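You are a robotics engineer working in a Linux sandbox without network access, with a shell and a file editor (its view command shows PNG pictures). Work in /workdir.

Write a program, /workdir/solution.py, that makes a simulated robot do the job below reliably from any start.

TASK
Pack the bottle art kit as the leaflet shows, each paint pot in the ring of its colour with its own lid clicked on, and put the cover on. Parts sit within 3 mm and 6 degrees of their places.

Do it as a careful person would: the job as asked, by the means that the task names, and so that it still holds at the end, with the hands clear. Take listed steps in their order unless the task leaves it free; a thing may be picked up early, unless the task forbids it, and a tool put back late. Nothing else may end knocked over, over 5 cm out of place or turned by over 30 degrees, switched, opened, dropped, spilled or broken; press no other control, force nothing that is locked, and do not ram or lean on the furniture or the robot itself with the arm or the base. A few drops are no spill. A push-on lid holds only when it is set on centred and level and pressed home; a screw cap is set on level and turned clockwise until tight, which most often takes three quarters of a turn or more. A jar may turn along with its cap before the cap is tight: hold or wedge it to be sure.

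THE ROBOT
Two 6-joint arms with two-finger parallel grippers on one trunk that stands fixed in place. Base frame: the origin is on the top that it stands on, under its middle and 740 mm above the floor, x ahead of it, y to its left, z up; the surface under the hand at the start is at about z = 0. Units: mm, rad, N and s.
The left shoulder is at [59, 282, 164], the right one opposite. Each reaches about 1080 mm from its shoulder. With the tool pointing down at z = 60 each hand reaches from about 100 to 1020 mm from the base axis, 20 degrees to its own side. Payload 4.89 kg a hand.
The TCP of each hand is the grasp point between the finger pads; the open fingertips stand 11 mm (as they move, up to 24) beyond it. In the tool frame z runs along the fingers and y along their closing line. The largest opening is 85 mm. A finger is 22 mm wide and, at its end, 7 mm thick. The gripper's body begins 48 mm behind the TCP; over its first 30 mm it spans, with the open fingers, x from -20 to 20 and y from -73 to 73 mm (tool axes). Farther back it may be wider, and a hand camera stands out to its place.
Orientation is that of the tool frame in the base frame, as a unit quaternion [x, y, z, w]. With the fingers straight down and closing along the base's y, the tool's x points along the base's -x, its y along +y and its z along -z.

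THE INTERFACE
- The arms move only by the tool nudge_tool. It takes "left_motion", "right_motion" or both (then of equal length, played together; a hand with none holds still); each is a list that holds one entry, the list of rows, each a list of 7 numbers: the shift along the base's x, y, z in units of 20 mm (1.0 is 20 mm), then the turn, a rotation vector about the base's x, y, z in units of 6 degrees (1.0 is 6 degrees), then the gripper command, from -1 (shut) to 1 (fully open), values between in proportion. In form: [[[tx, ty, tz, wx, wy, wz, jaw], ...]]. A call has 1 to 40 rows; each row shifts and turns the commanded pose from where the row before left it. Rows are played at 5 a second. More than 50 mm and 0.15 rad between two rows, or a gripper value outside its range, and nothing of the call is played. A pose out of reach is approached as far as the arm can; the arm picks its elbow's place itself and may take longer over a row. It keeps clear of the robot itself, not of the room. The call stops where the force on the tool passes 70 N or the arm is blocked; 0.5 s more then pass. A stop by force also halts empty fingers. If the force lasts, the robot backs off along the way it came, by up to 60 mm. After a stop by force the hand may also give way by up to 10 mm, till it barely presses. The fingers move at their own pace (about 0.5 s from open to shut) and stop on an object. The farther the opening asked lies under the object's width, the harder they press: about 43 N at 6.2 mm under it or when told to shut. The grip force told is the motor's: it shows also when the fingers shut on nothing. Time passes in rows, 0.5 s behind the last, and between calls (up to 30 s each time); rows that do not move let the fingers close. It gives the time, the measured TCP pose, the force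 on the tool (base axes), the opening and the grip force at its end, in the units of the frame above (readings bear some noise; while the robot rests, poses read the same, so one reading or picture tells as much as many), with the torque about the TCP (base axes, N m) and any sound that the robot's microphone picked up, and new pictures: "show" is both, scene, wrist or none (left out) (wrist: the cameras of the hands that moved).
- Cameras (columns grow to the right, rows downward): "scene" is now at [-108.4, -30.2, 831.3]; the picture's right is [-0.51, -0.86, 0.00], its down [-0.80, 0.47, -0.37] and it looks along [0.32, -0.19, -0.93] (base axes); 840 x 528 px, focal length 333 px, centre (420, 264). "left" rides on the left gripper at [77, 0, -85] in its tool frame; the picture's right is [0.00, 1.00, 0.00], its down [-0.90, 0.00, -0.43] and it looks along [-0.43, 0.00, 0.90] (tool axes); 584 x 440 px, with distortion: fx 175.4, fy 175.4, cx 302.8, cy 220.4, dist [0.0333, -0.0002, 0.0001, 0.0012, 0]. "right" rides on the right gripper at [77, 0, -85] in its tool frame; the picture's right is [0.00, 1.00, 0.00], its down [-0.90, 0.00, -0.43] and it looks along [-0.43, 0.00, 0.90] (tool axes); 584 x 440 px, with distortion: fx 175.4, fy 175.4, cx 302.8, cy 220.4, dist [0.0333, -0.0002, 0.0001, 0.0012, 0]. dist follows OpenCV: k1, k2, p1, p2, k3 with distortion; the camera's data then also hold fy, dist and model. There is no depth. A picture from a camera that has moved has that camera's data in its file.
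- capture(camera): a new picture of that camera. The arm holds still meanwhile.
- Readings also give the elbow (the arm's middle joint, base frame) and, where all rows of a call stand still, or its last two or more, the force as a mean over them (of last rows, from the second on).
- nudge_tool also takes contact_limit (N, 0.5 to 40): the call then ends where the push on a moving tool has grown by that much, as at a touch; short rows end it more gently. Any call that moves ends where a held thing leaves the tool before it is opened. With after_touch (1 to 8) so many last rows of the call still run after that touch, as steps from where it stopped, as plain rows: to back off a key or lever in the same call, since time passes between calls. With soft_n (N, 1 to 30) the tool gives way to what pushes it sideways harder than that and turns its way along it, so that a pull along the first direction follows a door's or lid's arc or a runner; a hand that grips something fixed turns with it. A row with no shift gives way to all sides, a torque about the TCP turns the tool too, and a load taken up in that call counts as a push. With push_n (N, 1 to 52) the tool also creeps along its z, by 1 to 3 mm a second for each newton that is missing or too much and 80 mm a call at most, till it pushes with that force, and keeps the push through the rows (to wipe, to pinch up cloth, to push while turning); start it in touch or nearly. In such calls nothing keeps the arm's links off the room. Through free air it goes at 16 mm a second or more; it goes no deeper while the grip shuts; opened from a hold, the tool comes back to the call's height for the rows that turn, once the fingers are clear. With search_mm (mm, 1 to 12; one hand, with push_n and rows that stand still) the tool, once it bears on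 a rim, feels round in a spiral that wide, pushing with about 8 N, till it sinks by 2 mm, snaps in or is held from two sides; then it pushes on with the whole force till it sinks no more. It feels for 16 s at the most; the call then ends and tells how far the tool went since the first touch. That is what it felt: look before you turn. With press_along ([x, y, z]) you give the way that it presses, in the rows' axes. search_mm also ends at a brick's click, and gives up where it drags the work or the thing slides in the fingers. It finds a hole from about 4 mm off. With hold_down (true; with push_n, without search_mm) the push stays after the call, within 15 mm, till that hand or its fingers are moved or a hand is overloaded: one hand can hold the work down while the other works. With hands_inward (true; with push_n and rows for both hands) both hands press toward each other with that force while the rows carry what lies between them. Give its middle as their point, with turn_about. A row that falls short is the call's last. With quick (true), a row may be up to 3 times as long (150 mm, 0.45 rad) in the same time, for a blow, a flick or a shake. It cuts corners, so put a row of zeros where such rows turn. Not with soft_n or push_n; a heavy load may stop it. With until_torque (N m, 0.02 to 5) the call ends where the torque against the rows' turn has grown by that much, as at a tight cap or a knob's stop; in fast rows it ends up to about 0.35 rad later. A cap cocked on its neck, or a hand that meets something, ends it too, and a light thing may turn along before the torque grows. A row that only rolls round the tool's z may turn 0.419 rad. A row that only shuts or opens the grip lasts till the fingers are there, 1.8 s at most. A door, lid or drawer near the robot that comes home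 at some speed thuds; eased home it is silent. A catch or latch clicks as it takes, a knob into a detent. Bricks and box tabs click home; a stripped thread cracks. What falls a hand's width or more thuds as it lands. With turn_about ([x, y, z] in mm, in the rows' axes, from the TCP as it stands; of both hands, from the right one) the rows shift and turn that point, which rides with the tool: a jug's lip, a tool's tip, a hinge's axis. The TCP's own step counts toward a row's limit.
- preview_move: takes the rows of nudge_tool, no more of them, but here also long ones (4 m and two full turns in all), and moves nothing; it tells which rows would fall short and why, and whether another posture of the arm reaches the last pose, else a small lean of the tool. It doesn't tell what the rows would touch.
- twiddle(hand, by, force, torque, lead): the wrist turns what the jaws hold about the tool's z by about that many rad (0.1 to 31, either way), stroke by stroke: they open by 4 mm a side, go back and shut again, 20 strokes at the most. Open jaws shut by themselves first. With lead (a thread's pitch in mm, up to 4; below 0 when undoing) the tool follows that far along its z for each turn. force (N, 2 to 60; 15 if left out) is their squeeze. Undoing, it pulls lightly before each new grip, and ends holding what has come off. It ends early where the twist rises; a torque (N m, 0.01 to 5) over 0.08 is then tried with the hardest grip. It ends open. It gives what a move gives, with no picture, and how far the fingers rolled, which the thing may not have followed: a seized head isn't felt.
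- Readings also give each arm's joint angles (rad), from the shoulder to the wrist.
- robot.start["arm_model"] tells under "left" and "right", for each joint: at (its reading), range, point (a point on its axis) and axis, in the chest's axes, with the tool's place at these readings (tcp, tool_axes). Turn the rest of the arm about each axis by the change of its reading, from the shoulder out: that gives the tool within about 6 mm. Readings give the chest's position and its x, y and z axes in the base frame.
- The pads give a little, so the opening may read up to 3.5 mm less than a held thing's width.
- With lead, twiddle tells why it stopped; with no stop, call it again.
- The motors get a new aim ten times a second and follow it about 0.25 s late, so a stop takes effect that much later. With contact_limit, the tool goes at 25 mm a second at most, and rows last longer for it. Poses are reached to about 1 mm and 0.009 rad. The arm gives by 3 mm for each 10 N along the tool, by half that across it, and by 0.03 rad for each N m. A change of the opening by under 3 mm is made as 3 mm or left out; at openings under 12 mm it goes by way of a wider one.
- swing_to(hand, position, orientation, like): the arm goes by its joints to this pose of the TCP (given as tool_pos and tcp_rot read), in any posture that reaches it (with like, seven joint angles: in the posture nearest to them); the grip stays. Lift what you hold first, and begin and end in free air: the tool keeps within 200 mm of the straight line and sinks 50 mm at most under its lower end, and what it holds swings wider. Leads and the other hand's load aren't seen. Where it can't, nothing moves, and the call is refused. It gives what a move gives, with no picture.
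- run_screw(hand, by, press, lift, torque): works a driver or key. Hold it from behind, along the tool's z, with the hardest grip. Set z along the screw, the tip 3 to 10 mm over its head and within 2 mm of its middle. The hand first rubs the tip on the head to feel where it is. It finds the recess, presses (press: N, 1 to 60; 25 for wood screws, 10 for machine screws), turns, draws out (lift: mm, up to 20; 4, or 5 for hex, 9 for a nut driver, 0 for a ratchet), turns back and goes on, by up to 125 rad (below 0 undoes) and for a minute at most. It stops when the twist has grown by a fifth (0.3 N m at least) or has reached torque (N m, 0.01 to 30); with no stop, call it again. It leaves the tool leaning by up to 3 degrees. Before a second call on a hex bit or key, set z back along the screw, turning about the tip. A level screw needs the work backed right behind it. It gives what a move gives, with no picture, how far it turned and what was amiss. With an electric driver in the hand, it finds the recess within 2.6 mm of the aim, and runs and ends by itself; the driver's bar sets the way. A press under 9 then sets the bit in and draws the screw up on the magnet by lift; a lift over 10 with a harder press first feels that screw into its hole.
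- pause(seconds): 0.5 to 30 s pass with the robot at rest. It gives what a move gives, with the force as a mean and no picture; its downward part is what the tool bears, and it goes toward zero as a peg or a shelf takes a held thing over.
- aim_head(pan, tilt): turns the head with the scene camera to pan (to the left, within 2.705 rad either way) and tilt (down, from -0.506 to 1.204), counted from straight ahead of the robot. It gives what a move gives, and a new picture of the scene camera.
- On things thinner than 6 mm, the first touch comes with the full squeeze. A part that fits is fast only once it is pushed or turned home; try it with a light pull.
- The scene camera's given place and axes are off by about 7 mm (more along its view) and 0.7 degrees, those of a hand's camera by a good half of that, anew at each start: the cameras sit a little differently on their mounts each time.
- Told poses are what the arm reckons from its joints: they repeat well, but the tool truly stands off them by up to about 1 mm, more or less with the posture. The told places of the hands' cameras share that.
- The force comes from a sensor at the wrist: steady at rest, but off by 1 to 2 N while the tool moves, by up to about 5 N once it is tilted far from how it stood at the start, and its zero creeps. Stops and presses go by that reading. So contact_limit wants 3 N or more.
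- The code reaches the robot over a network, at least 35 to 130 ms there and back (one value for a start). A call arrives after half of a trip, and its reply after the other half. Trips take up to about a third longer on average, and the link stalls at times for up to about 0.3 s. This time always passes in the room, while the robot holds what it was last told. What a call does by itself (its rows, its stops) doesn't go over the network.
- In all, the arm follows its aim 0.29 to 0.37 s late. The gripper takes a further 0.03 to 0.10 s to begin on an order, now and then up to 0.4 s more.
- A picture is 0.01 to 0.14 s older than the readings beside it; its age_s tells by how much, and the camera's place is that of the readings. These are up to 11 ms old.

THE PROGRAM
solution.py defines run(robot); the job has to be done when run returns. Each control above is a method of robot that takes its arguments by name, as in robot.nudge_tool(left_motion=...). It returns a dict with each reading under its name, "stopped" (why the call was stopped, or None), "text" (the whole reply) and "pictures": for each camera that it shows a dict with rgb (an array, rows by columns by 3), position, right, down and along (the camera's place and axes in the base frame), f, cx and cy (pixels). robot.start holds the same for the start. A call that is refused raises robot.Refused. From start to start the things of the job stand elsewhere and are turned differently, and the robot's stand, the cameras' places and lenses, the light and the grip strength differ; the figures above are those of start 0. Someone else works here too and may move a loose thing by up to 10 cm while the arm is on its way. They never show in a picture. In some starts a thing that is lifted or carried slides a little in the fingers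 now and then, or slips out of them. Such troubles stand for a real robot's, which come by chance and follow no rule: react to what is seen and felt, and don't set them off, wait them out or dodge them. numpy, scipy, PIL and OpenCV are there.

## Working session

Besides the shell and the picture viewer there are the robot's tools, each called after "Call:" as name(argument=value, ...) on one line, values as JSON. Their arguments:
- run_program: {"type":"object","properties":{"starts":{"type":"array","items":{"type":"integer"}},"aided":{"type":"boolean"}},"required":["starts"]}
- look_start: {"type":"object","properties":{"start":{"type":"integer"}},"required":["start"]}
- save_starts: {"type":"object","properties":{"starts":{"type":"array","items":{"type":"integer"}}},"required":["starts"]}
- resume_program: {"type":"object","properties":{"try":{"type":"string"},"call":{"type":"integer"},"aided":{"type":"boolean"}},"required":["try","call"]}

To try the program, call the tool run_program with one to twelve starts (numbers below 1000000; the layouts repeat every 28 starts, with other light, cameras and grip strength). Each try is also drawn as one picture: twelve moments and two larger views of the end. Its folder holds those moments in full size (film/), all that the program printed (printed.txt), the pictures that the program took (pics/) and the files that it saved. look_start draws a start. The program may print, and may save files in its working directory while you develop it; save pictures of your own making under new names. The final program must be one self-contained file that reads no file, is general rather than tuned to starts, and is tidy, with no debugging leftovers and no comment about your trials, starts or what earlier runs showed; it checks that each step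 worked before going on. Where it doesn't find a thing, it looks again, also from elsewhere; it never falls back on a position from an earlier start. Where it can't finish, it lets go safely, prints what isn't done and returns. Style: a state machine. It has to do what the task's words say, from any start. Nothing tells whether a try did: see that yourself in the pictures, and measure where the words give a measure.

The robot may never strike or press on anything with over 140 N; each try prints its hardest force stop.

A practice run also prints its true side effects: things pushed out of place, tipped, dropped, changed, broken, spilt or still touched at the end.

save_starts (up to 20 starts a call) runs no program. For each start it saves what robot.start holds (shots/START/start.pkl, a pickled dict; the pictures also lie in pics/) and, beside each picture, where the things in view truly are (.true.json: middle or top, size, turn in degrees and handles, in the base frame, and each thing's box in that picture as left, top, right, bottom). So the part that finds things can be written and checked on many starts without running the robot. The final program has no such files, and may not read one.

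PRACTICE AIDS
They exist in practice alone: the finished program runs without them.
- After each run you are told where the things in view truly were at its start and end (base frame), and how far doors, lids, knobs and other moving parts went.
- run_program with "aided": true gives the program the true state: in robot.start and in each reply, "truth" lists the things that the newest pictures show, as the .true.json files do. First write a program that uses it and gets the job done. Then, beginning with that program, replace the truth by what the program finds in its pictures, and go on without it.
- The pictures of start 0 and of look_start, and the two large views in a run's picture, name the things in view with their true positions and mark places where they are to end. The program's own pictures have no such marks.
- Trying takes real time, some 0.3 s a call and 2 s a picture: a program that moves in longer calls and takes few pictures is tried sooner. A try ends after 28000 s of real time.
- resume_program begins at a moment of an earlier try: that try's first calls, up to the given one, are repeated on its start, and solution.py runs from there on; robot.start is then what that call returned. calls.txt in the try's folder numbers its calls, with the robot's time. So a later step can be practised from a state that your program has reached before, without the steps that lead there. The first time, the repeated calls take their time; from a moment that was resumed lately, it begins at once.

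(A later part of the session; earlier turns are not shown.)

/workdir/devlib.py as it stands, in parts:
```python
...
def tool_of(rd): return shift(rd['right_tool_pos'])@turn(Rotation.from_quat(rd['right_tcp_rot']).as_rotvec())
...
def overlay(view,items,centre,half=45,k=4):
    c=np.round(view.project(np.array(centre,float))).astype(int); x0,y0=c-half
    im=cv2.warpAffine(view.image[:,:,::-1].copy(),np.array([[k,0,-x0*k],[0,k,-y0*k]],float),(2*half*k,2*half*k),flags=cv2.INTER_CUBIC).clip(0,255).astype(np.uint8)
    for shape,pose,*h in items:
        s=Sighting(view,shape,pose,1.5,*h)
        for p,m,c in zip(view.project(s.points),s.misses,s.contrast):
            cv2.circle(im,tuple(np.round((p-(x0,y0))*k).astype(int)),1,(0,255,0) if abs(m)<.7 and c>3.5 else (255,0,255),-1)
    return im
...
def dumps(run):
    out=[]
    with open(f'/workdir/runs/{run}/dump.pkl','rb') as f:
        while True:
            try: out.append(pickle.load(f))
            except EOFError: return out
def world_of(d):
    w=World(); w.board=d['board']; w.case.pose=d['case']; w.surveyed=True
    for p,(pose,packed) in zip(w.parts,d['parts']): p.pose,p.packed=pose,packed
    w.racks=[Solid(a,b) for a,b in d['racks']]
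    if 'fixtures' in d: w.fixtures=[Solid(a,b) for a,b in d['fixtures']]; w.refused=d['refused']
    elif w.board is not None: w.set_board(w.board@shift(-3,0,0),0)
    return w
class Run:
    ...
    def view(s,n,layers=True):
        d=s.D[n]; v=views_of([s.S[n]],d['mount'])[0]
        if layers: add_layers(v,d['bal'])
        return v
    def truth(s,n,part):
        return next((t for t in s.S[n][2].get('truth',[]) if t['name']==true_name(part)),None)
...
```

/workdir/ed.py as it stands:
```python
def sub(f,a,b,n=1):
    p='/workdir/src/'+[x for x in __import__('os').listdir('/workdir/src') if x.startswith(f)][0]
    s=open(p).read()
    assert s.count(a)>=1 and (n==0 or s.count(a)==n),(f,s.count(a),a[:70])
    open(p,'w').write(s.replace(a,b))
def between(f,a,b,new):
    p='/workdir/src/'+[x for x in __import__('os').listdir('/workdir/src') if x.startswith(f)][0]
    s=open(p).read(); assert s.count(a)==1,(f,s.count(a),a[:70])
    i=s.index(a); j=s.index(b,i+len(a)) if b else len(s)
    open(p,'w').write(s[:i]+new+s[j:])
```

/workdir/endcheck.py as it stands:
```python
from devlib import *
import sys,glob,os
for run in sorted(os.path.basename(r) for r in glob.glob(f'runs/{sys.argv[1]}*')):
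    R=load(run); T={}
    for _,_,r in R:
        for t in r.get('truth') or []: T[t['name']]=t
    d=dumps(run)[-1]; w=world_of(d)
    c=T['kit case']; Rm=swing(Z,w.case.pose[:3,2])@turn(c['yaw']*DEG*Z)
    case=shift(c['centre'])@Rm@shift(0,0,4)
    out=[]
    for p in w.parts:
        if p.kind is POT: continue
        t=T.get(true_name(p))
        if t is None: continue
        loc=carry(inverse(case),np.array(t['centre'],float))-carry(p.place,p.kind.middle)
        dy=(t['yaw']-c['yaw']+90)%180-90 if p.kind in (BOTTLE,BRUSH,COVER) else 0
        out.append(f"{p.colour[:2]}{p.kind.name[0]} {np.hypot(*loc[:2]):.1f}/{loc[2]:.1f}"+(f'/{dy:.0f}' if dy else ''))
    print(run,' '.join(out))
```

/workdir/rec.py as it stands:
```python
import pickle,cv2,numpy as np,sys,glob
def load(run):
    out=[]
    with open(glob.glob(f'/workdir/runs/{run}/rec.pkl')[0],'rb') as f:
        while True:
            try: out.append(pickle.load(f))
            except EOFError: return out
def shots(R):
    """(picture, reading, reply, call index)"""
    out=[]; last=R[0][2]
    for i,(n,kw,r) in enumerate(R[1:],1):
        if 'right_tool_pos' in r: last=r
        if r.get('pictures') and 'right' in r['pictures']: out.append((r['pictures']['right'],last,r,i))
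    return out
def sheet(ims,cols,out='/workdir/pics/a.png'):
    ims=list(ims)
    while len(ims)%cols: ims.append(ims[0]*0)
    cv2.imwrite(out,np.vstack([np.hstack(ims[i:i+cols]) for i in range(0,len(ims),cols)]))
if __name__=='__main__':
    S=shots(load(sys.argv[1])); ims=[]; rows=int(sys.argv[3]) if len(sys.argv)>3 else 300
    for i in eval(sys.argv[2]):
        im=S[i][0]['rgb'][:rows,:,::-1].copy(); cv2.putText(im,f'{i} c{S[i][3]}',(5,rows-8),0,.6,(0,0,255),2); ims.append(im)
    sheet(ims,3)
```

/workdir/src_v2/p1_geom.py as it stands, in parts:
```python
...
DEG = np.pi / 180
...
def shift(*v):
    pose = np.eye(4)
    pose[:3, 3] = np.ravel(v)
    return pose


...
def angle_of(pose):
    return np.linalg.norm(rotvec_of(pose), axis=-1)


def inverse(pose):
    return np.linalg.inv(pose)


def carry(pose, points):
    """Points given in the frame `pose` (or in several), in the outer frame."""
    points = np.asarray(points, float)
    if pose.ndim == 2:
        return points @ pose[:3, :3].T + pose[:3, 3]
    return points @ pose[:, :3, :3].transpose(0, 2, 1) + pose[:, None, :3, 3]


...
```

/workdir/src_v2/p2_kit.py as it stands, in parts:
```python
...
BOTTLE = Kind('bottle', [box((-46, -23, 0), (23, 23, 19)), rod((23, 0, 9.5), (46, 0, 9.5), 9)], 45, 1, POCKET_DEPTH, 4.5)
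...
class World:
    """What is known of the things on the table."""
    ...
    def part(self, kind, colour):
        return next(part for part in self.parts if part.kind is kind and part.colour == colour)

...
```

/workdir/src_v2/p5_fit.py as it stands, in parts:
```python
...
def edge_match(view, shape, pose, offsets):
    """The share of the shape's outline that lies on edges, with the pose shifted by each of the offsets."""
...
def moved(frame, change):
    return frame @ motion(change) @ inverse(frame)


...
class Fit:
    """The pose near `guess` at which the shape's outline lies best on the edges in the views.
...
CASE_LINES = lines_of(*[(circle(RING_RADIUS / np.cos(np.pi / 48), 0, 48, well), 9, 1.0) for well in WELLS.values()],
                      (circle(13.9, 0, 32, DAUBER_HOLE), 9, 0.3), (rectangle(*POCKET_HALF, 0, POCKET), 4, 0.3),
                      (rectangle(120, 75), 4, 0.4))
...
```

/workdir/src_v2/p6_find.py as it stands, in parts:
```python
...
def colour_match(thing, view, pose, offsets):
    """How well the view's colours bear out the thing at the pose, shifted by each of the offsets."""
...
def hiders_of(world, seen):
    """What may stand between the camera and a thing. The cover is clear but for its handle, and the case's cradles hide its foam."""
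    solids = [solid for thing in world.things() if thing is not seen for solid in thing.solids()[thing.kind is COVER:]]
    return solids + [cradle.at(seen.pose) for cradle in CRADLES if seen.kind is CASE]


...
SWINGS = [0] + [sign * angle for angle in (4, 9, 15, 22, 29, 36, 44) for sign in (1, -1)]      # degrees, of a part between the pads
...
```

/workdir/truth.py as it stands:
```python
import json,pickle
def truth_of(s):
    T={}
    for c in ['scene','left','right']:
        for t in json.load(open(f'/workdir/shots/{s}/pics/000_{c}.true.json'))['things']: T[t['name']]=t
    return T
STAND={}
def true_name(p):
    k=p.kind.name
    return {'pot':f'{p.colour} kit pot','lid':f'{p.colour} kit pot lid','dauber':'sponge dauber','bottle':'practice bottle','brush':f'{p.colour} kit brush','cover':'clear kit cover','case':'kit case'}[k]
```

```bash
cd /workdir && python3 endcheck.py 034; awk '/CHOOSE white bottle/{p=1} /CHOOSE purple/{p=0} p' runs/034_start152/log.txt | cut -c1-190 | head -70
```

```text
034_start150 grl 1.5/-0.1 yel 0.8/0.0 bll 1.0/0.1 rel 0.7/-0.2 spd 0.7/0.1 whb 1.3/0.5 pub 1.1/-1.0 orb 1.9/-0.9 clc 1.0/0.0
034_start151 grl 1.7/-0.5 yel 1.4/-0.4 bll 1.2/-0.2 rel 1.0/-0.0 spd 0.2/0.4 whb 0.7/-0.2 pub 1.6/-0.1 orb 0.7/-0.2 clc 1.3/0.1
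034_start152 grl 1.0/-0.4 yel 1.0/-0.3 bll 1.0/-0.3 whl 1.0/-0.3 rel 1.0/-0.2 spd 0.0/-0.1 whb 1.4/0.4 pub 1.0/-0.6 orb 1.0/-0.6 clc 0.0/-0.0
034_start153 grl 1.4/-0.4 yel 1.4/-0.4 bll 1.4/-0.4 rel 0.0/-0.3 spd 1.4/-0.0 whb 0.0/0.5 pub 1.0/-0.6 orb 1.4/-0.7 clc 1.0/-0.0
034_start154 grl 0.9/-0.6 yel 0.5/-0.1 bll 0.2/-0.8 whl 0.9/-0.4 rel 1.0/0.0 spd 1.1/-0.2 whb 0.9/-0.7 pub 0.9/-1.3 orb 0.9/-1.4 clc 0.1/-0.8
034_start155 grl 1.4/-0.2 yel 1.4/-0.1 bll 1.4/-0.0 rel 0.1/-0.1 spd 0.0/-0.1 whb 1.0/0.3 pub 1.0/-0.8 orb 1.4/-0.7 clc 1.0/0.0
034_start156 grl 1.0/-0.2 yel 1.0/-0.1 bll 1.0/-0.0 rel 0.1/-0.1 spd 1.4/-0.1 whb 1.0/0.3 pub 0.0/-0.8 orb 0.0/-0.8/1 clc 1.0/0.0
034_start157 grl 1.4/-0.4 yel 1.0/-0.3 bll 1.0/-0.2 rel 1.0/-0.1 spd 1.0/-0.1 whb 1.4/0.3/1 pub 1.0/-0.6 orb 1.0/-0.7 clc 0.9/0.0
CHOOSE white bottle 269 496 [193.83, -14.4, 73.92]
  plan white bottle cost 0.03 lean [0.0] open 63 spot None
  look 271 True 0.88 124.21 [-0.12, 0.95, 0.37] [407.08, -117.25, 19.18] T[407, -117, 19] y-164 t0
  hold 0.78 112.17 [-0.1, 0.06, -0.16, -0.0, 0.08, -0.08]
  grip 274 45.1 [0.36, -0.53, -0.11] [0.8, 0.7, 0.9]
  held 0.21 73.49 | loose 0.65 [0.01, -0.0, -5.94, -0.01, 8.67, 0.06] SLID
  case 0.96 199.6 [-0.16, -0.3, 0.36, -0.3, -0.21, 0.16]
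  load 277 [283.45, -268.0, 78.05] T[287, -268, 71] y-91 t3 off [0.65, 45.14, 8.59]
SETBACK 277 no way is free for the white bottle
SETBACK 278 no way is free for the white bottle
  held 0.6 72.08 | loose 0.54 [-0.01, -0.01, 0.06, 0.0, -0.07, 0.05] 
  load 280 [295.48, 16.99, 58.4] T[300, 17, 52] y-90 t12 off [284.66, 25.77, 0.4]
  call 281 [290.1, 16.1, 44.3] F [-0.1, -0.7, 0.1] w 45.1 stopped in row 8 (right hand): the force on the tool changed by as much as was asked; the  []
SETBACK 281 the white bottle did not come down on the board
  held 0.55 72.07 | loose 0.6 [-0.01, -0.01, 0.16, 0.01, 0.21, -0.07] 
  load 284 [304.83, 17.07, 58.92] T[309, 17, 52] y-90 t12 off [285.28, 26.3, 0.41]
  call 285 [299.2, 16.3, 43.9] F [0.7, -1.3, -0.2] w 45.1 stopped in row 8 (right hand): the force on the tool changed by as much as was asked; the  []
SETBACK 285 the white bottle did not come down on the board
  held 0.55 72.06 | loose 0.6 [-0.03, 0.02, 0.08, -0.0, 0.71, -0.12] 
  load 288 [305.13, 16.02, 58.52] T[310, 16, 52] y-90 t11 off [284.26, 25.9, 0.38]
  call 289 [300.8, 16.8, 43.4] F [-0.2, -0.6, 0.3] w 45.1 stopped in row 8 (right hand): the force on the tool changed by as much as was asked; the  []
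SETBACK 289 the white bottle did not come down on the board
  held 0.64 72.05 | loose 0.67 [-0.04, -0.01, 0.03, 0.01, 0.89, -0.04] 
  load 292 [304.88, 17.43, 59.2] T[309, 17, 53] y-90 t10 off [285.64, 26.58, 0.35]
  call 293 [299.2, 16.7, 43.3] F [0.8, -0.5, 0.3] w 45.1 stopped in row 8 (right hand): the force on the tool changed by as much as was asked; the  []
SETBACK 293 the white bottle did not come down on the board
  call 295 [299.4, 15.8, 42.5] F [-0.3, 0.0, -0.3] w 45.1 stopped in row 16 (right hand): the force on the tool changed by as much as was asked; the []
LOST white bottle
found white bottle 0.94 0.87 [312.12, 15.65, 19.29] tilt 0.0 False T[311, 16, 19] y-90 t0
CHOOSE white bottle 305 556 [284.54, -13.32, 0.1]
  plan white bottle cost 0.05 lean [0.0] open 63 spot None
  look 307 True 0.96 123.16 [-0.33, 0.22, 0.13] [311.78, 15.87, 19.42] T[311, 16, 19] y-90 t0
  hold 0.88 110.45 [-0.31, 0.11, -0.22, -0.01, 0.09, 0.22]
  grip 310 45.1 [0.82, 0.57, 0.26] [0.4, -0.4, 0.9]
  held 0.99 74.89 | loose 0.99 [0.16, -0.09, 0.07, 0.01, 0.01, 0.07] 
  case 0.97 195.05 [-0.02, 0.16, -0.02, -0.03, -0.03, -0.01]
  load 313 [282.82, -267.17, 73.42] T[282, -267, 73] y-90 t1 off [1.08, 40.49, 0.31]
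  held 0.97 74.06 | loose 0.97 [0.21, -0.02, -0.13, 0.0, -0.06, 0.01] 
  case 0.99 151.93 [-0.37, 0.08, -0.11, 0.07, 0.05, 0.05]
  load 315 [284.6, -267.14, 43.65] T[284, -267, 43] y-90 t1 off [0.63, 10.88, 0.36]
  held 0.96 55.62 | loose 0.96 [-0.02, -0.03, -0.04, 0.0, 0.03, -0.0] 
  case 0.96 143.61 [0.09, 0.14, 0.07, -0.17, 0.03, -0.08]
  load 317 [283.72, -266.98, 35.12] T[283, -267, 34] y-90 t1 off [0.33, 2.39, 0.17]
  INSERT white bottle 0 drop 2.25 force [0.0, 0.2, -0.4] [0.33, 2.39, 0.17]
  case 0.97 217.04 [0.19, -0.14, 0.16, 0.06, -0.04, -0.05]
  check 320 True 0.93 104.76 [-0.35, -0.09, 1.04, -0.37, 0.02, 0.38] [0.36, 1.04, 0.54] T[283, -267, 33] y-90 t0 T[263, -178, 26] y-90 t0
CHOOSE white bottle 320 592 [0.36, 1.04, 0.54]
CHOOSE white bottle 354 645 [0.5, 1.28, 1.01]
```

```bash
cd /workdir && awk '/CHOOSE white bottle/{p=1} /CHOOSE purple/{p=0} p' runs/034_start157/log.txt | cut -c1-190 | head -24
```

```text
CHOOSE white bottle 356 534 [234.47, -14.42, 33.28]
  plan white bottle cost 0.54 lean [0.0] open 63 spot None
  look 358 True 0.89 113.72 [0.59, 0.72, 0.0] [407.9, -38.96, 18.97] T[407, -40, 19] y-56 t0
  hold 0.85 108.53 [0.16, 0.1, -0.16, -0.01, 0.09, 0.22]
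  grip 361 45.2 [-0.27, 0.42, 0.71] [0.7, -0.3, 1.0]
  held 0.91 68.73 | loose 0.91 [0.22, -0.07, 0.07, 0.01, -0.02, 0.03] 
  case 0.95 199.97 [-0.34, -0.05, 0.6, -0.33, -0.45, 0.01]
  load 364 [232.51, -195.87, 72.02] T[231, -196, 71] y-89 t0 off [0.32, 38.68, 0.18]
  held 0.27 68.72 | loose 0.81 [0.23, 0.02, -6.01, 0.0, 8.19, -0.04] SLID
  case 0.96 165.94 [0.19, -0.07, -0.09, -0.2, 0.11, 0.01]
  load 366 [231.97, -196.05, 49.87] T[236, -196, 43] y-89 t2 off [0.8, 16.86, 7.89]
SETBACK 367 no way is free for the white bottle
SETBACK 368 no way is free for the white bottle
  held 0.77 67.04 | loose 0.77 [-0.02, -0.02, 0.07, 0.0, 0.08, 0.02] 
  load 370 [386.07, -93.45, 58.61] T[390, -94, 52] y-90 t11 off [184.45, 26.71, 0.64]
  call 371 [379.4, -93.9, 43.8] F [0.6, -0.1, -1.1] w 45.2 stopped in row 8 (right hand): the force on the tool changed by as much as was asked; the  []
SETBACK 371 the white bottle did not come down on the board
  held 0.71 67.01 | loose 0.76 [-0.07, -0.01, 0.18, 0.01, 1.08, 0.0] 
  load 374 [385.32, -43.15, 57.99] T[389, -43, 52] y-90 t9 off [216.0, 26.1, 0.49]
  call 375 [380.2, -43.3, 42.9] F [1.1, -0.1, 0.3] w 45.2 stopped in row 8 (right hand): the force on the tool changed by as much as was asked; the  []
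SETBACK 375 the white bottle did not come down on the board
  held 0.71 67.0 | loose 0.83 [-0.91, -0.02, 1.6, 0.02, 0.02, -0.03] 
  load 378 [385.27, -23.15, 58.31] T[390, -23, 52] y-90 t9 off [230.56, 26.43, 0.64]
  call 379 [380.1, -23.3, 42.8] F [0.7, -0.4, -0.2] w 45.2 stopped in row 8 (right hand): the force on the tool changed by as much as was asked; the  []
```

```bash
cd /workdir && cat t48.sh; cat t48.py; cat sl_9_9.txt | cut -c1-170 | head -70
```

```text
export XR=$1 XS=$2; o=sl_$1_$2.txt
python3 t47.py 0 > a.txt 2>&1 & python3 t47.py 1 > b.txt 2>&1; wait; cat a.txt b.txt > $o
awk -v o=$o '{e=sqrt($12*$12+$13*$13); t=sqrt($10*$10+$11*$11); n++; if(e>2.2)b++; if(e>3.5)c++; if(!$7)u++; if($8)s++; if ($8&&t<1.3&&$14<5&&$14>-5)fs++} END{print o,"n",n,"err>2.2",b,">3.5",c,"unseen",u,"slid",s,"false",fs}' $o
02432 283 sponge_dauber - 0.80 0.80 1 0 0 0.0 -0.1 0.0 -0.1 0
02432 285 sponge_dauber - 0.83 0.83 1 0 0 0.0 -0.9 0.0 -0.9 0
02432 287 sponge_dauber S 0.58 0.58 1 0 0 -0.2 -0.1 -0.2 -0.1 0
02432 347 clear_cover - 0.07 0.97 1 1 1 0.3 3.9 0.2 0.1 0
02432 349 clear_cover - 0.95 0.95 1 0 1 0.1 4.3 0.0 0.5 0
02432 351 clear_cover S 0.96 0.96 1 0 1 -0.2 4.5 -0.3 0.7 0
02436 292 sponge_dauber - 0.40 0.86 1 1 1 -0.1 2.7 -0.0 -0.3 0
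02436 294 sponge_dauber - 0.90 0.90 1 0 1 0.0 2.1 0.1 -0.9 0
02436 370 clear_cover - 0.07 0.89 1 1 1 0.3 7.2 0.3 0.2 0
02436 372 clear_cover - 0.89 0.89 1 0 1 -0.4 6.8 -0.4 -0.2 0
02436 374 clear_cover - 0.86 0.86 1 0 1 -0.2 6.5 -0.2 -0.5 0
02436 376 clear_cover S 0.90 0.90 1 0 1 0.5 7.3 0.5 0.3 0
02442 134 blue_lid - 0.62 0.91 1 1 0 -0.1 0.8 -0.2 0.0 2
02442 136 blue_lid - 0.92 0.92 1 0 0 -0.4 0.8 -0.4 0.0 2
02442 291 white_bottle - 0.70 0.96 1 1 0 -1.5 0.8 -0.2 1.2 -1
02442 293 white_bottle - 0.98 0.98 1 0 0 -1.1 0.5 0.2 0.9 -1
02442 295 white_bottle S 0.74 0.74 1 0 0 -1.6 0.7 -0.3 1.0 -1
02442 341 clear_cover - 0.12 0.93 1 1 1 -0.5 6.0 -0.4 0.1 0
02442 343 clear_cover - 0.92 0.92 1 0 1 -0.3 6.2 -0.3 0.4 0
02442 345 clear_cover - 0.91 0.91 1 0 1 -0.2 6.6 -0.2 0.7 0
02442 347 clear_cover S 0.94 0.94 1 0 1 -0.0 6.2 -0.0 0.4 0
02451 357 clear_cover - 0.66 0.81 1 0 0 -1.0 0.3 -1.0 0.3 0
02451 359 clear_cover - 0.60 0.80 1 1 0 -0.3 0.2 0.6 -0.3 0
02451 361 clear_cover S 0.83 0.83 1 0 0 -0.8 0.9 0.1 0.4 0
02553 79 yellow_pot - 0.58 0.81 1 0 0 0.4 -0.7 0.4 -0.7 0
02553 81 yellow_pot - 0.63 0.73 1 0 0 -0.2 -0.9 -0.2 -0.9 0
02553 140 green_lid - 0.70 0.88 1 0 0 0.9 -0.1 0.9 -0.1 0
02553 142 green_lid - 0.65 0.93 1 1 1 -0.4 0.7 0.8 -1.4 0
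02553 255 yellow_lid - 0.41 0.87 1 1 1 0.9 0.2 0.1 2.5 14
02553 257 yellow_lid - 0.92 0.92 1 0 1 0.6 -0.2 -0.2 2.1 14
02553 269 yellow_lid - 0.44 0.56 1 0 0 0.8 -0.2 0.8 -0.2 0
02553 271 yellow_lid - 0.47 0.80 1 1 1 0.2 0.3 0.8 4.0 -15
02553 274 yellow_lid - 0.55 0.73 1 0 1 -0.0 0.2 0.6 4.0 -15
02553 276 yellow_lid - 0.44 0.79 1 1 1 0.4 -0.6 1.8 6.7 21
02553 288 yellow_lid - 0.64 0.68 1 0 0 0.2 -0.4 0.2 -0.4 0
02553 290 yellow_lid - 0.79 0.79 1 0 0 0.4 -0.1 0.4 -0.1 0
02553 292 yellow_lid S 0.68 0.68 1 0 0 0.4 0.0 0.4 0.0 0
02553 294 yellow_lid - 0.79 0.79 1 0 0 0.7 -0.2 0.7 -0.2 0
02553 296 yellow_lid S 0.72 0.72 1 0 0 0.2 -0.1 0.2 -0.1 0
02553 298 yellow_lid - 0.68 0.79 1 0 0 0.0 -0.1 0.0 -0.1 0
02553 300 yellow_lid S 0.65 0.65 1 0 0 1.2 -0.1 1.2 -0.1 0
02553 302 yellow_lid - 0.72 0.80 1 0 0 0.5 -0.1 0.5 -0.1 0
02553 304 yellow_lid S 0.79 0.79 1 0 0 0.4 0.1 0.4 0.1 0
02553 306 yellow_lid - 0.65 0.69 1 0 0 0.2 0.0 0.2 0.0 0
02553 308 yellow_lid S 0.69 0.69 1 0 0 0.5 0.0 0.5 0.0 0
02553 310 yellow_lid - 0.68 0.68 1 0 0 1.0 -0.1 1.0 -0.1 0
02553 312 yellow_lid S 0.72 0.72 1 0 0 0.5 0.0 0.5 0.0 0
02553 314 yellow_lid - 0.68 0.72 1 0 0 0.6 -0.2 0.6 -0.2 0
02553 316 yellow_lid S 0.72 0.72 1 0 0 0.4 -0.2 0.4 -0.2 0
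02553 318 yellow_lid - 0.75 0.75 1 0 0 0.1 -0.2 0.1 -0.2 0
02553 320 yellow_lid S 0.79 0.79 1 0 0 0.8 -0.1 0.8 -0.1 0
02553 323 yellow_lid - 0.65 0.67 1 0 0 0.5 -0.5 0.5 -0.5 0
02553 325 yellow_lid - 0.65 0.77 1 0 0 0.8 -0.2 0.8 -0.2 0
02553 327 yellow_lid S 0.62 0.62 1 0 0 0.9 0.0 0.9 0.0 0
02553 329 yellow_lid - 0.65 0.69 1 0 0 0.5 -0.1 0.5 -0.1 0
02553 332 yellow_lid - 0.72 0.72 1 0 0 -0.1 0.0 -0.1 0.0 0
02553 426 yellow_lid - 0.78 0.78 1 0 0 0.7 -0.8 0.7 -0.8 0
02553 428 yellow_lid - 0.71 0.71 1 0 0 0.7 0.1 0.7 0.1 0
02553 430 yellow_lid S 0.79 0.79 1 0 0 1.0 0.2 1.0 0.2 0
02553 432 yellow_lid - 0.75 0.66 1 0 0 0.8 0.0 0.8 0.0 0
02553 434 yellow_lid S 0.75 0.75 1 0 0 0.5 0.1 0.5 0.1 0
02553 436 yellow_lid - 0.77 0.77 1 0 0 0.5 0.2 0.5 0.2 0
02553 438 yellow_lid S 0.67 0.67 1 0 0 0.4 -0.1 0.4 -0.1 0
02553 440 yellow_lid - 0.71 0.74 1 0 0 0.7 0.0 0.7 0.0 0
02553 442 yellow_lid S 0.67 0.67 1 0 0 -0.1 0.2 -0.1 0.2 0
02553 444 yellow_lid - 0.75 0.74 1 0 0 1.0 0.1 1.0 0.1 0
02553 446 yellow_lid S 0.79 0.79 1 0 0 0.1 0.2 0.1 0.2 0
02553 448 yellow_lid - 0.79 0.79 1 0 0 0.0 -0.1 0.0 -0.1 0
02553 450 yellow_lid S 0.71 0.71 1 0 0 0.5 -0.1 0.5 -0.1 0
02553 452 yellow_lid - 0.71 0.67 1 0 0 0.7 -0.1 0.7 -0.1 0cat: t48.py: No such file or directory
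```

```bash
cd /workdir && cat t47.py; cat > t55.py <<'E'
# true slides in the tool frame for all holds
from devlib import *
import sys,glob,os
rows=[]
for name in sorted(os.path.basename(r) for r in glob.glob('runs/03[0-4]_*'))[int(sys.argv[1])::2]:
    R=load(name); ds=dumps(name); D={d['n']:d for d in ds}; S={x[3]:x for x in shots(R)}
    first=None
    for n in sorted(D):
        d=D[n]
        if d['state'] not in ('grasp','carry','insert'): continue
        p=World().parts[d['part']] if isinstance(d['part'],int) else next(q for q in World().parts if str(q)==d['part'])
        t=next((t for t in S[n][2].get('truth',[]) if t['name']==true_name(p)),None)
        tool=tool_of(S[n][1])
        if d['state']=='grasp': first=None if t is None else (carry(inverse(tool),np.array(t['centre'],float)),t['tilt']); shown=False; continue
        if t is None or first is None or shown: continue
        dv=carry(inverse(tool),np.array(t['centre'],float))-first[0]
        if np.linalg.norm(dv)>2.3 and np.linalg.norm(dv)<30: print(name[4:],n,str(p).replace(' ','_'),d['state'],dv.round(1),t['tilt'],first[0].round()); shown=True
E
python3 - <<'E'
from devlib import *
print({k:(v if np.ndim(v)==0 else '...') for k,v in dumps('034_start152')[30].items() if k not in('parts','racks','fixtures')})
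E
```

```text
from devlib import *
import sys,pickle,os
k=int(sys.argv[1]); XR=int(os.environ['XR']); XS=float(os.environ['XS']); PEN=float(os.environ.get('PEN',0))
def measure(self, view, seated):
    part, frame, pose = self.part, view.tool @ self.pads, view.tool @ self.pose
    hiders = hiders_of(self.world, part)
    firm = slid = Fit(self.outline, pose, [view], frame, (0.3, 0.2, 0.3, 0.1, 0.3, 0.3), hiders, (1.5, 1.5))
    def merit(fit):
        change=inverse(frame) @ fit.pose @ inverse(pose) @ frame
        return fit.support - float(os.environ.get('PA',0.004)) * angle_of(change) / DEG - PEN*abs(change[0,3])
    if firm.support < (0.5 if seated else 0.75):
        slides = np.array([x * frame[:3, 0] + z * frame[:3, 2] for x in range(-XR, XR+1) for z in range(-8, 13)])
        swung = [moved(frame, np.r_[0, 0, 0, 0, angle * DEG, 0]) @ pose for angle in SWINGS]
        scores = np.array([edge_match(view, self.outline, each, slides) + 0.3 * colour_match(part, view, each, slides) - PEN/2*np.abs(slides@frame[:3,0]) for each in swung])
        guesses = [shift(slides[row.argmax()]) @ each for row, each in zip(scores, swung)]
        guesses = [pose, guesses[0]] + [guesses[i] for i in np.argsort(-scores.max(1))[:2] if i]
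        fits = [Fit(self.outline, guess, [view], frame, (XS, 0.2, 2, 0.2, 2, 0.6), hiders, (2.5, 2, 1.5, 1.5)) for guess in guesses]
        slid = max(fits, key=merit)
    self.dbg = firm, slid
    if merit(slid) > firm.support + float(os.environ.get('TH',0.2)):
        self.pose = inverse(view.tool) @ slid.pose
    return max(firm.support, slid.support) > 0.4
f=open(f'slides{k}.pkl','rb'); n_all=0
while True:
    try: seq=pickle.load(f)
    except EOFError: break
    for i,s in enumerate(seq['steps']):
        d=s['d']; w=world_of(d); p=w.parts[d['part']]; v=views_of([s['shot']],d['mount'])[0]; t=s['t']
        if t is None: break
        add_layers(v,d['bal']); tm=carry(inverse(v.tool),np.array(t['centre'],float))
        if i==0: H=Hold(w,p,p.kind.width,v,seq['guess']); base=tm-carry(H.pose,p.kind.middle); continue
        H.world,H.part=w,p; p.pose=v.tool@H.pose; a,u,_=w.offset(p); seated=bool(a<5 and u<p.kind.entry+2)
        before=H.pose; seen=H.measure(v,seated); firm,slid=H.dbg
        true=tm-base-carry(H.first_pose,p.kind.middle); err=tm-base-carry(H.pose,p.kind.middle)
        print(seq['run'][:3]+seq['run'][9:],s['n'],str(p).replace(' ','_'),'S' if seated else '-','%.2f %.2f'%(firm.support,slid.support),int(seen),int(H.pose is not before),int(H.has_slid()),
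              '%.1f %.1f %.1f %.1f'%(*true[[0,2]],*err[[0,2]]),round(rotvec_of(H.pose@inverse(H.first_pose))[1]/DEG))
{'n': 69, 'mount': '...', 'bal': '...', 'board': '...', 'refused': '...', 'case': '...', 'part': 1, 'held': None, 'state': 'check', 'grasp': '...'}
```

```bash
cd /workdir && (python3 t55.py 0 > a.txt 2>&1 & python3 t55.py 1 > b.txt 2>&1; wait); cat a.txt b.txt | sort -k3,3 -t' ' | awk '{split($3,a,"_"); print a[2],$0}' | sort -s -k1,1 | cut -d' ' -f2- | sed 's/start//; s/  */ /g'; cat t46.py | head -30
```

```text
# cache hold sequences that need the slide search
from devlib import *
import sys,pickle
k,m=int(sys.argv[1]),int(sys.argv[2])
runs=sorted(os.path.basename(r) for p in sys.argv[3:] for r in glob.glob(f'runs/{p}*'))[k::m]
f=open(f'slides{k}.pkl','wb')
for run in runs:
    try: r=Run(run)
    except Exception as e: continue
    ns=sorted(r.D); seq=None
    def flush():
        if seq and seq['hot']:
            for s in seq['steps']: s['shot']=(s['shot'][0],s['shot'][1],None,None)
            pickle.dump(seq,f)
    for i,n in enumerate(ns):
        d=r.D[n]
        if d['state']!='look_at_load': flush(); seq=None
        if d['state']=='grasp' and i+1<len(ns) and r.D[ns[i+1]]['held'] is not None and r.D[ns[i+1]]['state']=='look_at_load':
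            w=world_of(d); p=w.parts[d['part']]; v=r.view(n,False); g=r.D[ns[i+1]]['held']
            H=Hold(w,p,p.kind.width,v,g); t=r.truth(n,p)
            seq=dict(run=run,guess=g,hot=False,steps=[dict(n=n,d=d,shot=r.S[n],t=t)])
        elif d['state']=='look_at_load' and seq:
            w=world_of(d); p=w.parts[d['part']]; v=r.view(n,False)
            firm=Fit(H.outline,v.tool@H.pose,[v],v.tool@H.pads,(0.3,0.2,0.3,0.1,0.3,0.3),hiders_of(w,p),(1.5,1.5))
            seq['hot']|=firm.support<0.66
            seq['steps'].append(dict(n=n,d=d,shot=r.S[n],t=r.truth(n,p)))
    flush()
```

```bash
cd /workdir && sed -i "s/not in ('grasp','carry','insert')/not in ('grasp','look_at_load')/" t55.py && (python3 t55.py 0 > a.txt 2>&1 & python3 t55.py 1 > b.txt 2>&1; wait); cat a.txt b.txt | awk '{split($3,a,"_"); print a[2],$0}' | sort -s -k1,1 | cut -d' ' -f2- | sed 's/start//; s/look_at_load//; s/  */ /g'
```

```text
152 277 white_bottle [-3.6 0.8 1.3] 3 [-3. -1. 18.]
157 366 white_bottle [-4.6 0.1 1.3] 2 [-3. 0. 18.]
157 403 white_bottle [-4.4 0.7 1.2] 3 [-2. -1. 18.]
124 320 orange_brush [ 0.7 0.1 -2.4] 57 [-5. 0. 18.]
136 331 orange_brush [ 0.2 -0.3 -2.6] 46 [-4. 0. 19.]
156 348 clear_cover [0.7 0.1 3.7] 0 [-1. 1. 46.]
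131 381 clear_cover [-0.1 -0.2 2.7] 0 [-0. 0. 46.]
141 375 clear_cover [0. 0.7 7.2] 1 [-0. -0. 48.]
153 371 clear_cover [0.8 0.4 4.8] 1 [-1. -0. 47.]
145 290 sponge_dauber [ 0.1 -0.3 3.4] 0 [-0. 0. 27.]
129 149 blue_lid [ 0.3 -0.1 -2.7] 1 [ 0. 0. 20.]
141 99 green_lid [ 0.6 0.3 -3.2] 1 [-0. -0. 20.]
141 277 red_lid [-0.9 -0.1 -3.1] 2 [ 1. 0. 21.]
138 145 blue_lid [ 0.4 -0.7 -5.1] 1 [-1. 0. 20.]
138 159 blue_lid [-0.3 -0.3 -3.5] 0 [-1. 0. 21.]
135 87 blue_pot [0.2 0.7 2.3] 4 [-0. -0. 21.]
135 101 blue_pot [-0.7 0.5 2.9] 4 [ 1. -0. 20.]
135 209 white_pot [-0.7 0.6 5.1] 4 [ 1. -0. 21.]
139 181 white_pot [-2.2 0. 0.8] 2 [ 1. 0. 22.]
145 168 white_pot [ 0.3 -0.3 3.1] 0 [ 1. 1. 20.]
147 75 yellow_pot [-0.6 0.6 2.7] 1 [ 0. -1. 20.]
```

```bash
cd /workdir && cat > e.py <<'E'
from ed import *
between('p6','''        part, frame, pose = self.part, view.tool @ self.pads, view.tool @ self.pose
''','''        self.dbg = firm''','''        part, frame, pose = self.part, view.tool @ self.pads, view.tool @ self.pose
        hiders = hiders_of(self.world, part)
        play = 4 if part.kind is BOTTLE else 1      # across the fingers: the pads can squeeze the bottle along its taper

        def merit(fit):             # a shift across the fingers is unlikely, and looks much like one along them
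            change = inverse(frame) @ fit.pose @ inverse(pose) @ frame
            return fit.support - 0.005 * angle_of(change) / DEG - 0.05 * abs(change[0, 3]) / play

        firm = slid = Fit(self.outline, pose, [view], frame, (0.3, 0.2, 0.3, 0.1, 0.3, 0.3), hiders, (1.5, 1.5))
        if firm.support < (0.5 if seated else 0.75):
            slides = np.array([(x, 0, z) for x in range(-2 * play, 2 * play + 1) for z in range(-8, 13)]) @ frame[:3, :3].T
            angles = [angle for angle in SWINGS if part.kind.round or abs(angle) < 10]
            swung = [moved(frame, np.r_[0, 0, 0, 0, angle * DEG, 0]) @ pose for angle in angles]
            scores = np.array([edge_match(view, self.outline, each, slides) + 0.3 * colour_match(part, view, each, slides)
                               for each in swung]) - 0.025 * np.abs(slides @ frame[:3, 0]) / play
            guesses = [shift(slides[row.argmax()]) @ each for row, each in zip(scores, swung)]
            guesses = [pose, guesses[0]] + [guesses[i] for i in np.argsort(-scores.max(1))[:2] if i]
            spread = (0.4 * play, 0.2, 2, 0.2, 2, 0.6)
            slid = max((Fit(self.outline, guess, [view], frame, spread, hiders, (2.5, 2, 1.5, 1.5)) for guess in guesses), key=merit)
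''')
E
python3 e.py; cp slides0.pkl slides0_old.pkl; cp slides1.pkl slides1_old.pkl
sed -e "s/if d\['state'\]=='grasp' and i+1/if d['state']=='grasp' and d['part']==13 and i+1/; s/<0.66/<0.8/; s/slides{k}/bott{k}/" t46.py > t56.py; (python3 t56.py 0 2 02 03 & python3 t56.py 1 2 02 03; wait); sed "s/slides{k}/bott{k}/" t47.py > t57.py; export XR=9 XS=9; (python3 t57.py 0 > a.txt 2>&1 & python3 t57.py 1 > b.txt 2>&1; wait); cat a.txt b.txt | cut -d' ' -f1,2,4- | awk '$7||$8||$11*$11+$12*$12>3' | head -70; cat a.txt b.txt | wc -l
```

```text
0201 291 - 0.07 0.95 1 1 1 5.8 1.1 -1.2 -0.1 4
0201 293 - 0.98 0.98 1 0 1 6.1 1.4 -0.9 0.2 4
0201 295 - 0.96 0.96 1 0 1 5.5 1.6 -1.4 0.4 4
0201 297 S 0.96 0.96 1 0 1 6.6 1.9 -0.3 0.7 4
0201 299 - 0.96 0.96 1 0 1 5.8 1.5 -1.1 0.4 4
0201 301 S 0.96 0.96 1 0 1 6.6 1.1 -0.4 -0.1 4
0201 303 - 0.96 0.96 1 0 1 6.1 1.1 -0.8 -0.0 4
0201 305 S 0.96 0.96 1 0 1 6.5 1.5 -0.4 0.4 4
02223 277 - 0.17 0.96 1 1 1 -5.0 1.6 -0.8 1.1 -2
02223 279 - 0.97 0.97 1 0 1 -4.5 0.9 -0.3 0.4 -2
02223 281 S 1.00 1.00 1 0 1 -4.8 1.5 -0.6 1.1 -2
02442 291 - 0.70 0.96 1 1 0 -1.5 0.8 0.0 0.7 -2
034157 366 - 0.27 0.97 1 1 1 -4.6 1.3 -1.2 0.7 -3
034157 370 - 0.89 0.89 1 0 1 -3.5 1.5 -0.1 1.0 -3
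034157 374 - 0.67 0.91 1 1 1 -3.4 0.9 0.6 -0.4 -2
034157 378 - 0.95 0.95 1 0 1 -4.3 1.4 -0.3 0.1 -2
034157 382 - 0.88 0.88 1 0 1 -4.2 1.2 -0.3 -0.1 -2
034157 403 - 0.33 0.96 1 1 1 -4.4 1.2 -1.3 0.7 -2
034157 405 - 0.97 0.97 1 0 1 -3.9 1.0 -0.7 0.5 -2
034157 407 S 0.87 0.87 1 0 1 -4.1 1.7 -0.9 1.2 -2
034152 277 - 0.21 0.92 1 1 1 -3.6 1.3 0.1 0.2 -4
034152 280 - 0.78 0.78 1 0 1 -3.5 1.3 0.2 0.2 -4
034152 284 - 0.79 0.79 1 0 1 -3.1 1.8 0.6 0.6 -4
034152 288 - 0.68 0.85 1 0 1 -3.8 1.5 -0.1 0.3 -4
034152 292 - 0.70 0.87 1 0 1 -3.1 1.0 0.6 -0.1 -4
49
```

```bash
cd /workdir && (python3 t46.py 0 2 03 & python3 t46.py 1 2 03; wait); ./t48.sh 9 9; awk '$12*$12+$13*$13>4.8' sl_9_9.txt | head -50
```

```text
02553 255 yellow_lid - 0.41 0.87 1 1 1 0.9 0.2 0.1 2.5 14
02553 271 yellow_lid - 0.47 0.80 1 1 1 0.2 0.3 0.8 4.0 -15
02553 274 yellow_lid - 0.55 0.73 1 0 1 -0.0 0.2 0.6 4.0 -15
02553 276 yellow_lid - 0.44 0.79 1 1 1 0.4 -0.6 1.8 6.7 21
02863 558 clear_cover - 0.59 0.71 1 0 0 -0.1 2.2 -0.1 2.2 0
031135 209 white_pot - 0.37 0.86 1 1 1 -0.7 5.1 -0.9 2.8 0
031135 212 white_pot - 0.88 0.88 1 0 1 -1.3 5.0 -1.5 2.7 0
02860 361 purple_brush - 0.18 0.77 1 1 1 -0.0 3.3 1.3 -4.9 -4bash: ./t48.sh: Permission denied
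```

```bash
cd /workdir && grep -n -B7 -A9 'SETBACK' runs/034_start151/log.txt | cut -c1-170 | head -50
```

```text
107-  load 113 [198.88, -187.82, 87.59] T[199, -188, 88] y-172 t4 off [1.57, 40.24, 0.38]
108-  held 0.9 51.93 | loose 0.9 [-0.01, 0.02, 0.07, 0.0, 0.03, 0.0] 
109-  case 0.98 358.47 [-0.01, 0.16, -0.05, 0.32, -0.03, 0.1]
110-  load 115 [201.94, -188.87, 59.0] T[202, -190, 59] y-171 t5 off [0.17, 11.3, 0.22]
111-  held 0.69 51.93 | loose 0.69 [0.12, 0.01, 0.09, -0.0, 0.02, 0.0] 
112-  case 0.61 339.02 [-1.22, 0.23, -0.39, -0.69, -1.19, 0.34]
113-LOST kit case
114:SETBACK 117 the case is not where it was
115-  held 0.8 51.93 | loose 0.8 [-0.02, 0.01, 0.01, 0.0, 0.01, 0.0] 
116-  load 120 [335.36, -64.34, 54.86] T[336, -64, 55] y-54 t1 off [181.96, -1.12, 3.81]
117-  call 121 [335.5, -64.3, 33.9] F [0.4, -0.1, 0.5] w 31.2 stopped in row 19 (right hand): the force on the tool changed by as much as was asked; the []
118-  check 124 True 0.88 49.72 [0.24, 0.34, -0.09, -0.0, 0.0, 0.0] [180.2, -41.38, 3.86] T[336, -64, 14] y-54 t0 T[154, -140, 25] y-177 t4
119-  case 0.98 292.51 [0.09, 0.04, 0.02, -0.19, 0.17, -0.01]
120-CHOOSE yellow lid 132 252 [180.19, -42.16, 4.01]
121-  plan yellow lid cost 0.02 lean [0.0] open 49 spot None
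122-  look 134 True 0.9 50.13 [-0.09, -0.13, 0.0] [335.25, -64.37, 14.5] T[336, -64, 14] y-54 t0
123-  hold 0.94 44.6 [-0.15, -0.02, -0.02, 0.0, 0.0, -0.0]
--
127-  load 140 [199.47, -188.94, 87.07] T[199, -190, 87] y-170 t4 off [0.69, 39.66, 0.3]
128-  held 0.82 50.18 | loose 0.82 [0.05, 0.03, 0.14, -0.0, 0.06, -0.0] 
129-  case 0.99 359.22 [0.04, 0.04, 0.07, 0.31, -0.06, -0.04]
130-  load 142 [201.91, -188.69, 59.47] T[202, -189, 60] y-171 t4 off [0.23, 11.66, 0.36]
131-  held 0.75 50.18 | loose 0.75 [0.21, 0.02, 0.17, -0.0, 0.06, -0.0] 
132-  case 0.59 342.42 [-1.47, -0.05, -0.64, -1.0, -1.22, 0.23]
133-LOST kit case
134:SETBACK 144 the case is not where it was
135-  held 0.77 50.18 | loose 0.77 [0.03, 0.05, 0.06, -0.0, 0.02, -0.0] 
136-  load 147 [335.83, -64.3, 54.42] T[336, -64, 54] y-54 t0 off [182.46, -1.61, 4.02]
137-  call 148 [335.2, -64.2, 34.6] F [0.8, 0.2, 0.6] w 31.2 stopped in row 17 (right hand): the force on the tool changed by as much as was asked; the []
138-  check 151 True 0.9 49.69 [0.16, 0.5, -0.11, -0.0, 0.0, 0.0] [180.4, -41.4, 3.84] T[336, -63, 14] y-54 t0 T[154, -140, 25] y-177 t4
139-  case 0.98 290.4 [-0.08, 0.09, -0.02, -0.12, 0.19, 0.01]
140-CHOOSE yellow lid 159 294 [180.29, -42.15, 4.02]
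141-  plan yellow lid cost 0.02 lean [0.0] open 49 spot None
142-  look 161 True 0.91 49.88 [-0.07, 0.12, 0.0] [335.17, -63.98, 14.5] T[336, -63, 14] y-54 t0
143-  hold 0.9 43.27 [0.01, 0.02, 0.07, -0.0, 0.04, 0.0]
```

```bash
cd /workdir && bash t48.sh 9 9; awk '$12*$12+$13*$13>4.8' sl_9_9.txt | head -30; cat > t58.py <<'E'
from devlib import *
VERB=True
r=Run('034_start151'); ims=[]
for n in (115,117,144):
    d=r.D[n]; w=world_of(d); v=r.view(n); g=w.case.pose
    print(n,r.truth(n,w.case), r.S[n][1]['right_ft_force'])
    p=w.parts[d['part']]; p.pose=v.tool@d['held']
    fit=Fit(CASE_LINES, g, [v], g, (1.5, 1.5, 1, 1, 1, 1), hiders_of(w, w.case), (2.5, 2, 1.5, 1.5))
    print(fit.support,fit.change*(1,1,1,57,57,57))
    f2=Fit(CASE_LINES, g, [v], g, (4,4,6,3,3,3), hiders_of(w, w.case), (5,4,3,3,2.5, 2, 1.5, 1.5))
    print(f2.support,f2.change*(1,1,1,57,57,57))
    ims.append(overlay(v,[(CASE_LINES,fit.pose,hiders_of(w,w.case))],carry(g,(-48,10,0)),half=160,k=2))
cv2.imwrite('pics/a.png',np.hstack(ims))
E
python3 t58.py
```

```text
sl_9_9.txt n 138 err>2.2 3 >3.5  unseen  slid 28 false 4
032140 168 white_pot - 0.39 0.94 1 1 1 -1.3 -0.6 -1.7 -2.2 9
031135 209 white_pot - 0.37 0.86 1 1 1 -0.7 5.1 -0.9 2.8 0
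031135 212 white_pot - 0.88 0.88 1 0 1 -1.3 5.0 -1.5 2.7 0
115 {'name': 'kit case', 'centre': [154.0, -140.0, 25.0], 'size': [252.0, 162.0, 34.0], 'yaw': -177.0, 'tilt': 4, 'foot_top_z': [0.0, 51.0]} [0.2, 0.5, -0.3]
0.981357567111829 [-0.01  0.16 -0.05  0.32 -0.03  0.1 ]
0.97466544988063 [-0.    0.16 -0.03  0.31 -0.02  0.11]
117 {'name': 'kit case', 'centre': [155.0, -140.0, 26.0], 'size': [252.0, 162.0, 34.0], 'yaw': -177.0, 'tilt': 0, 'foot_top_z': [9.0, 43.0]} [0.8, 0.5, 3.4]
0.6086046015539118 [-1.22  0.23 -0.39 -0.69 -1.19  0.34]
0.9179225157243486 [-1.52  0.14  0.95 -0.48 -3.7   0.03]
144 {'name': 'kit case', 'centre': [155.0, -140.0, 26.0], 'size': [252.0, 162.0, 34.0], 'yaw': -177.0, 'tilt': 0, 'foot_top_z': [9.0, 43.0]} [1.0, 0.5, 1.4]
0.5913906413237693 [-1.47 -0.05 -0.64 -0.99 -1.21  0.23]
0.9829946189546145 [-1.76 -0.15  0.69 -0.56 -3.5  -0.  ]
```

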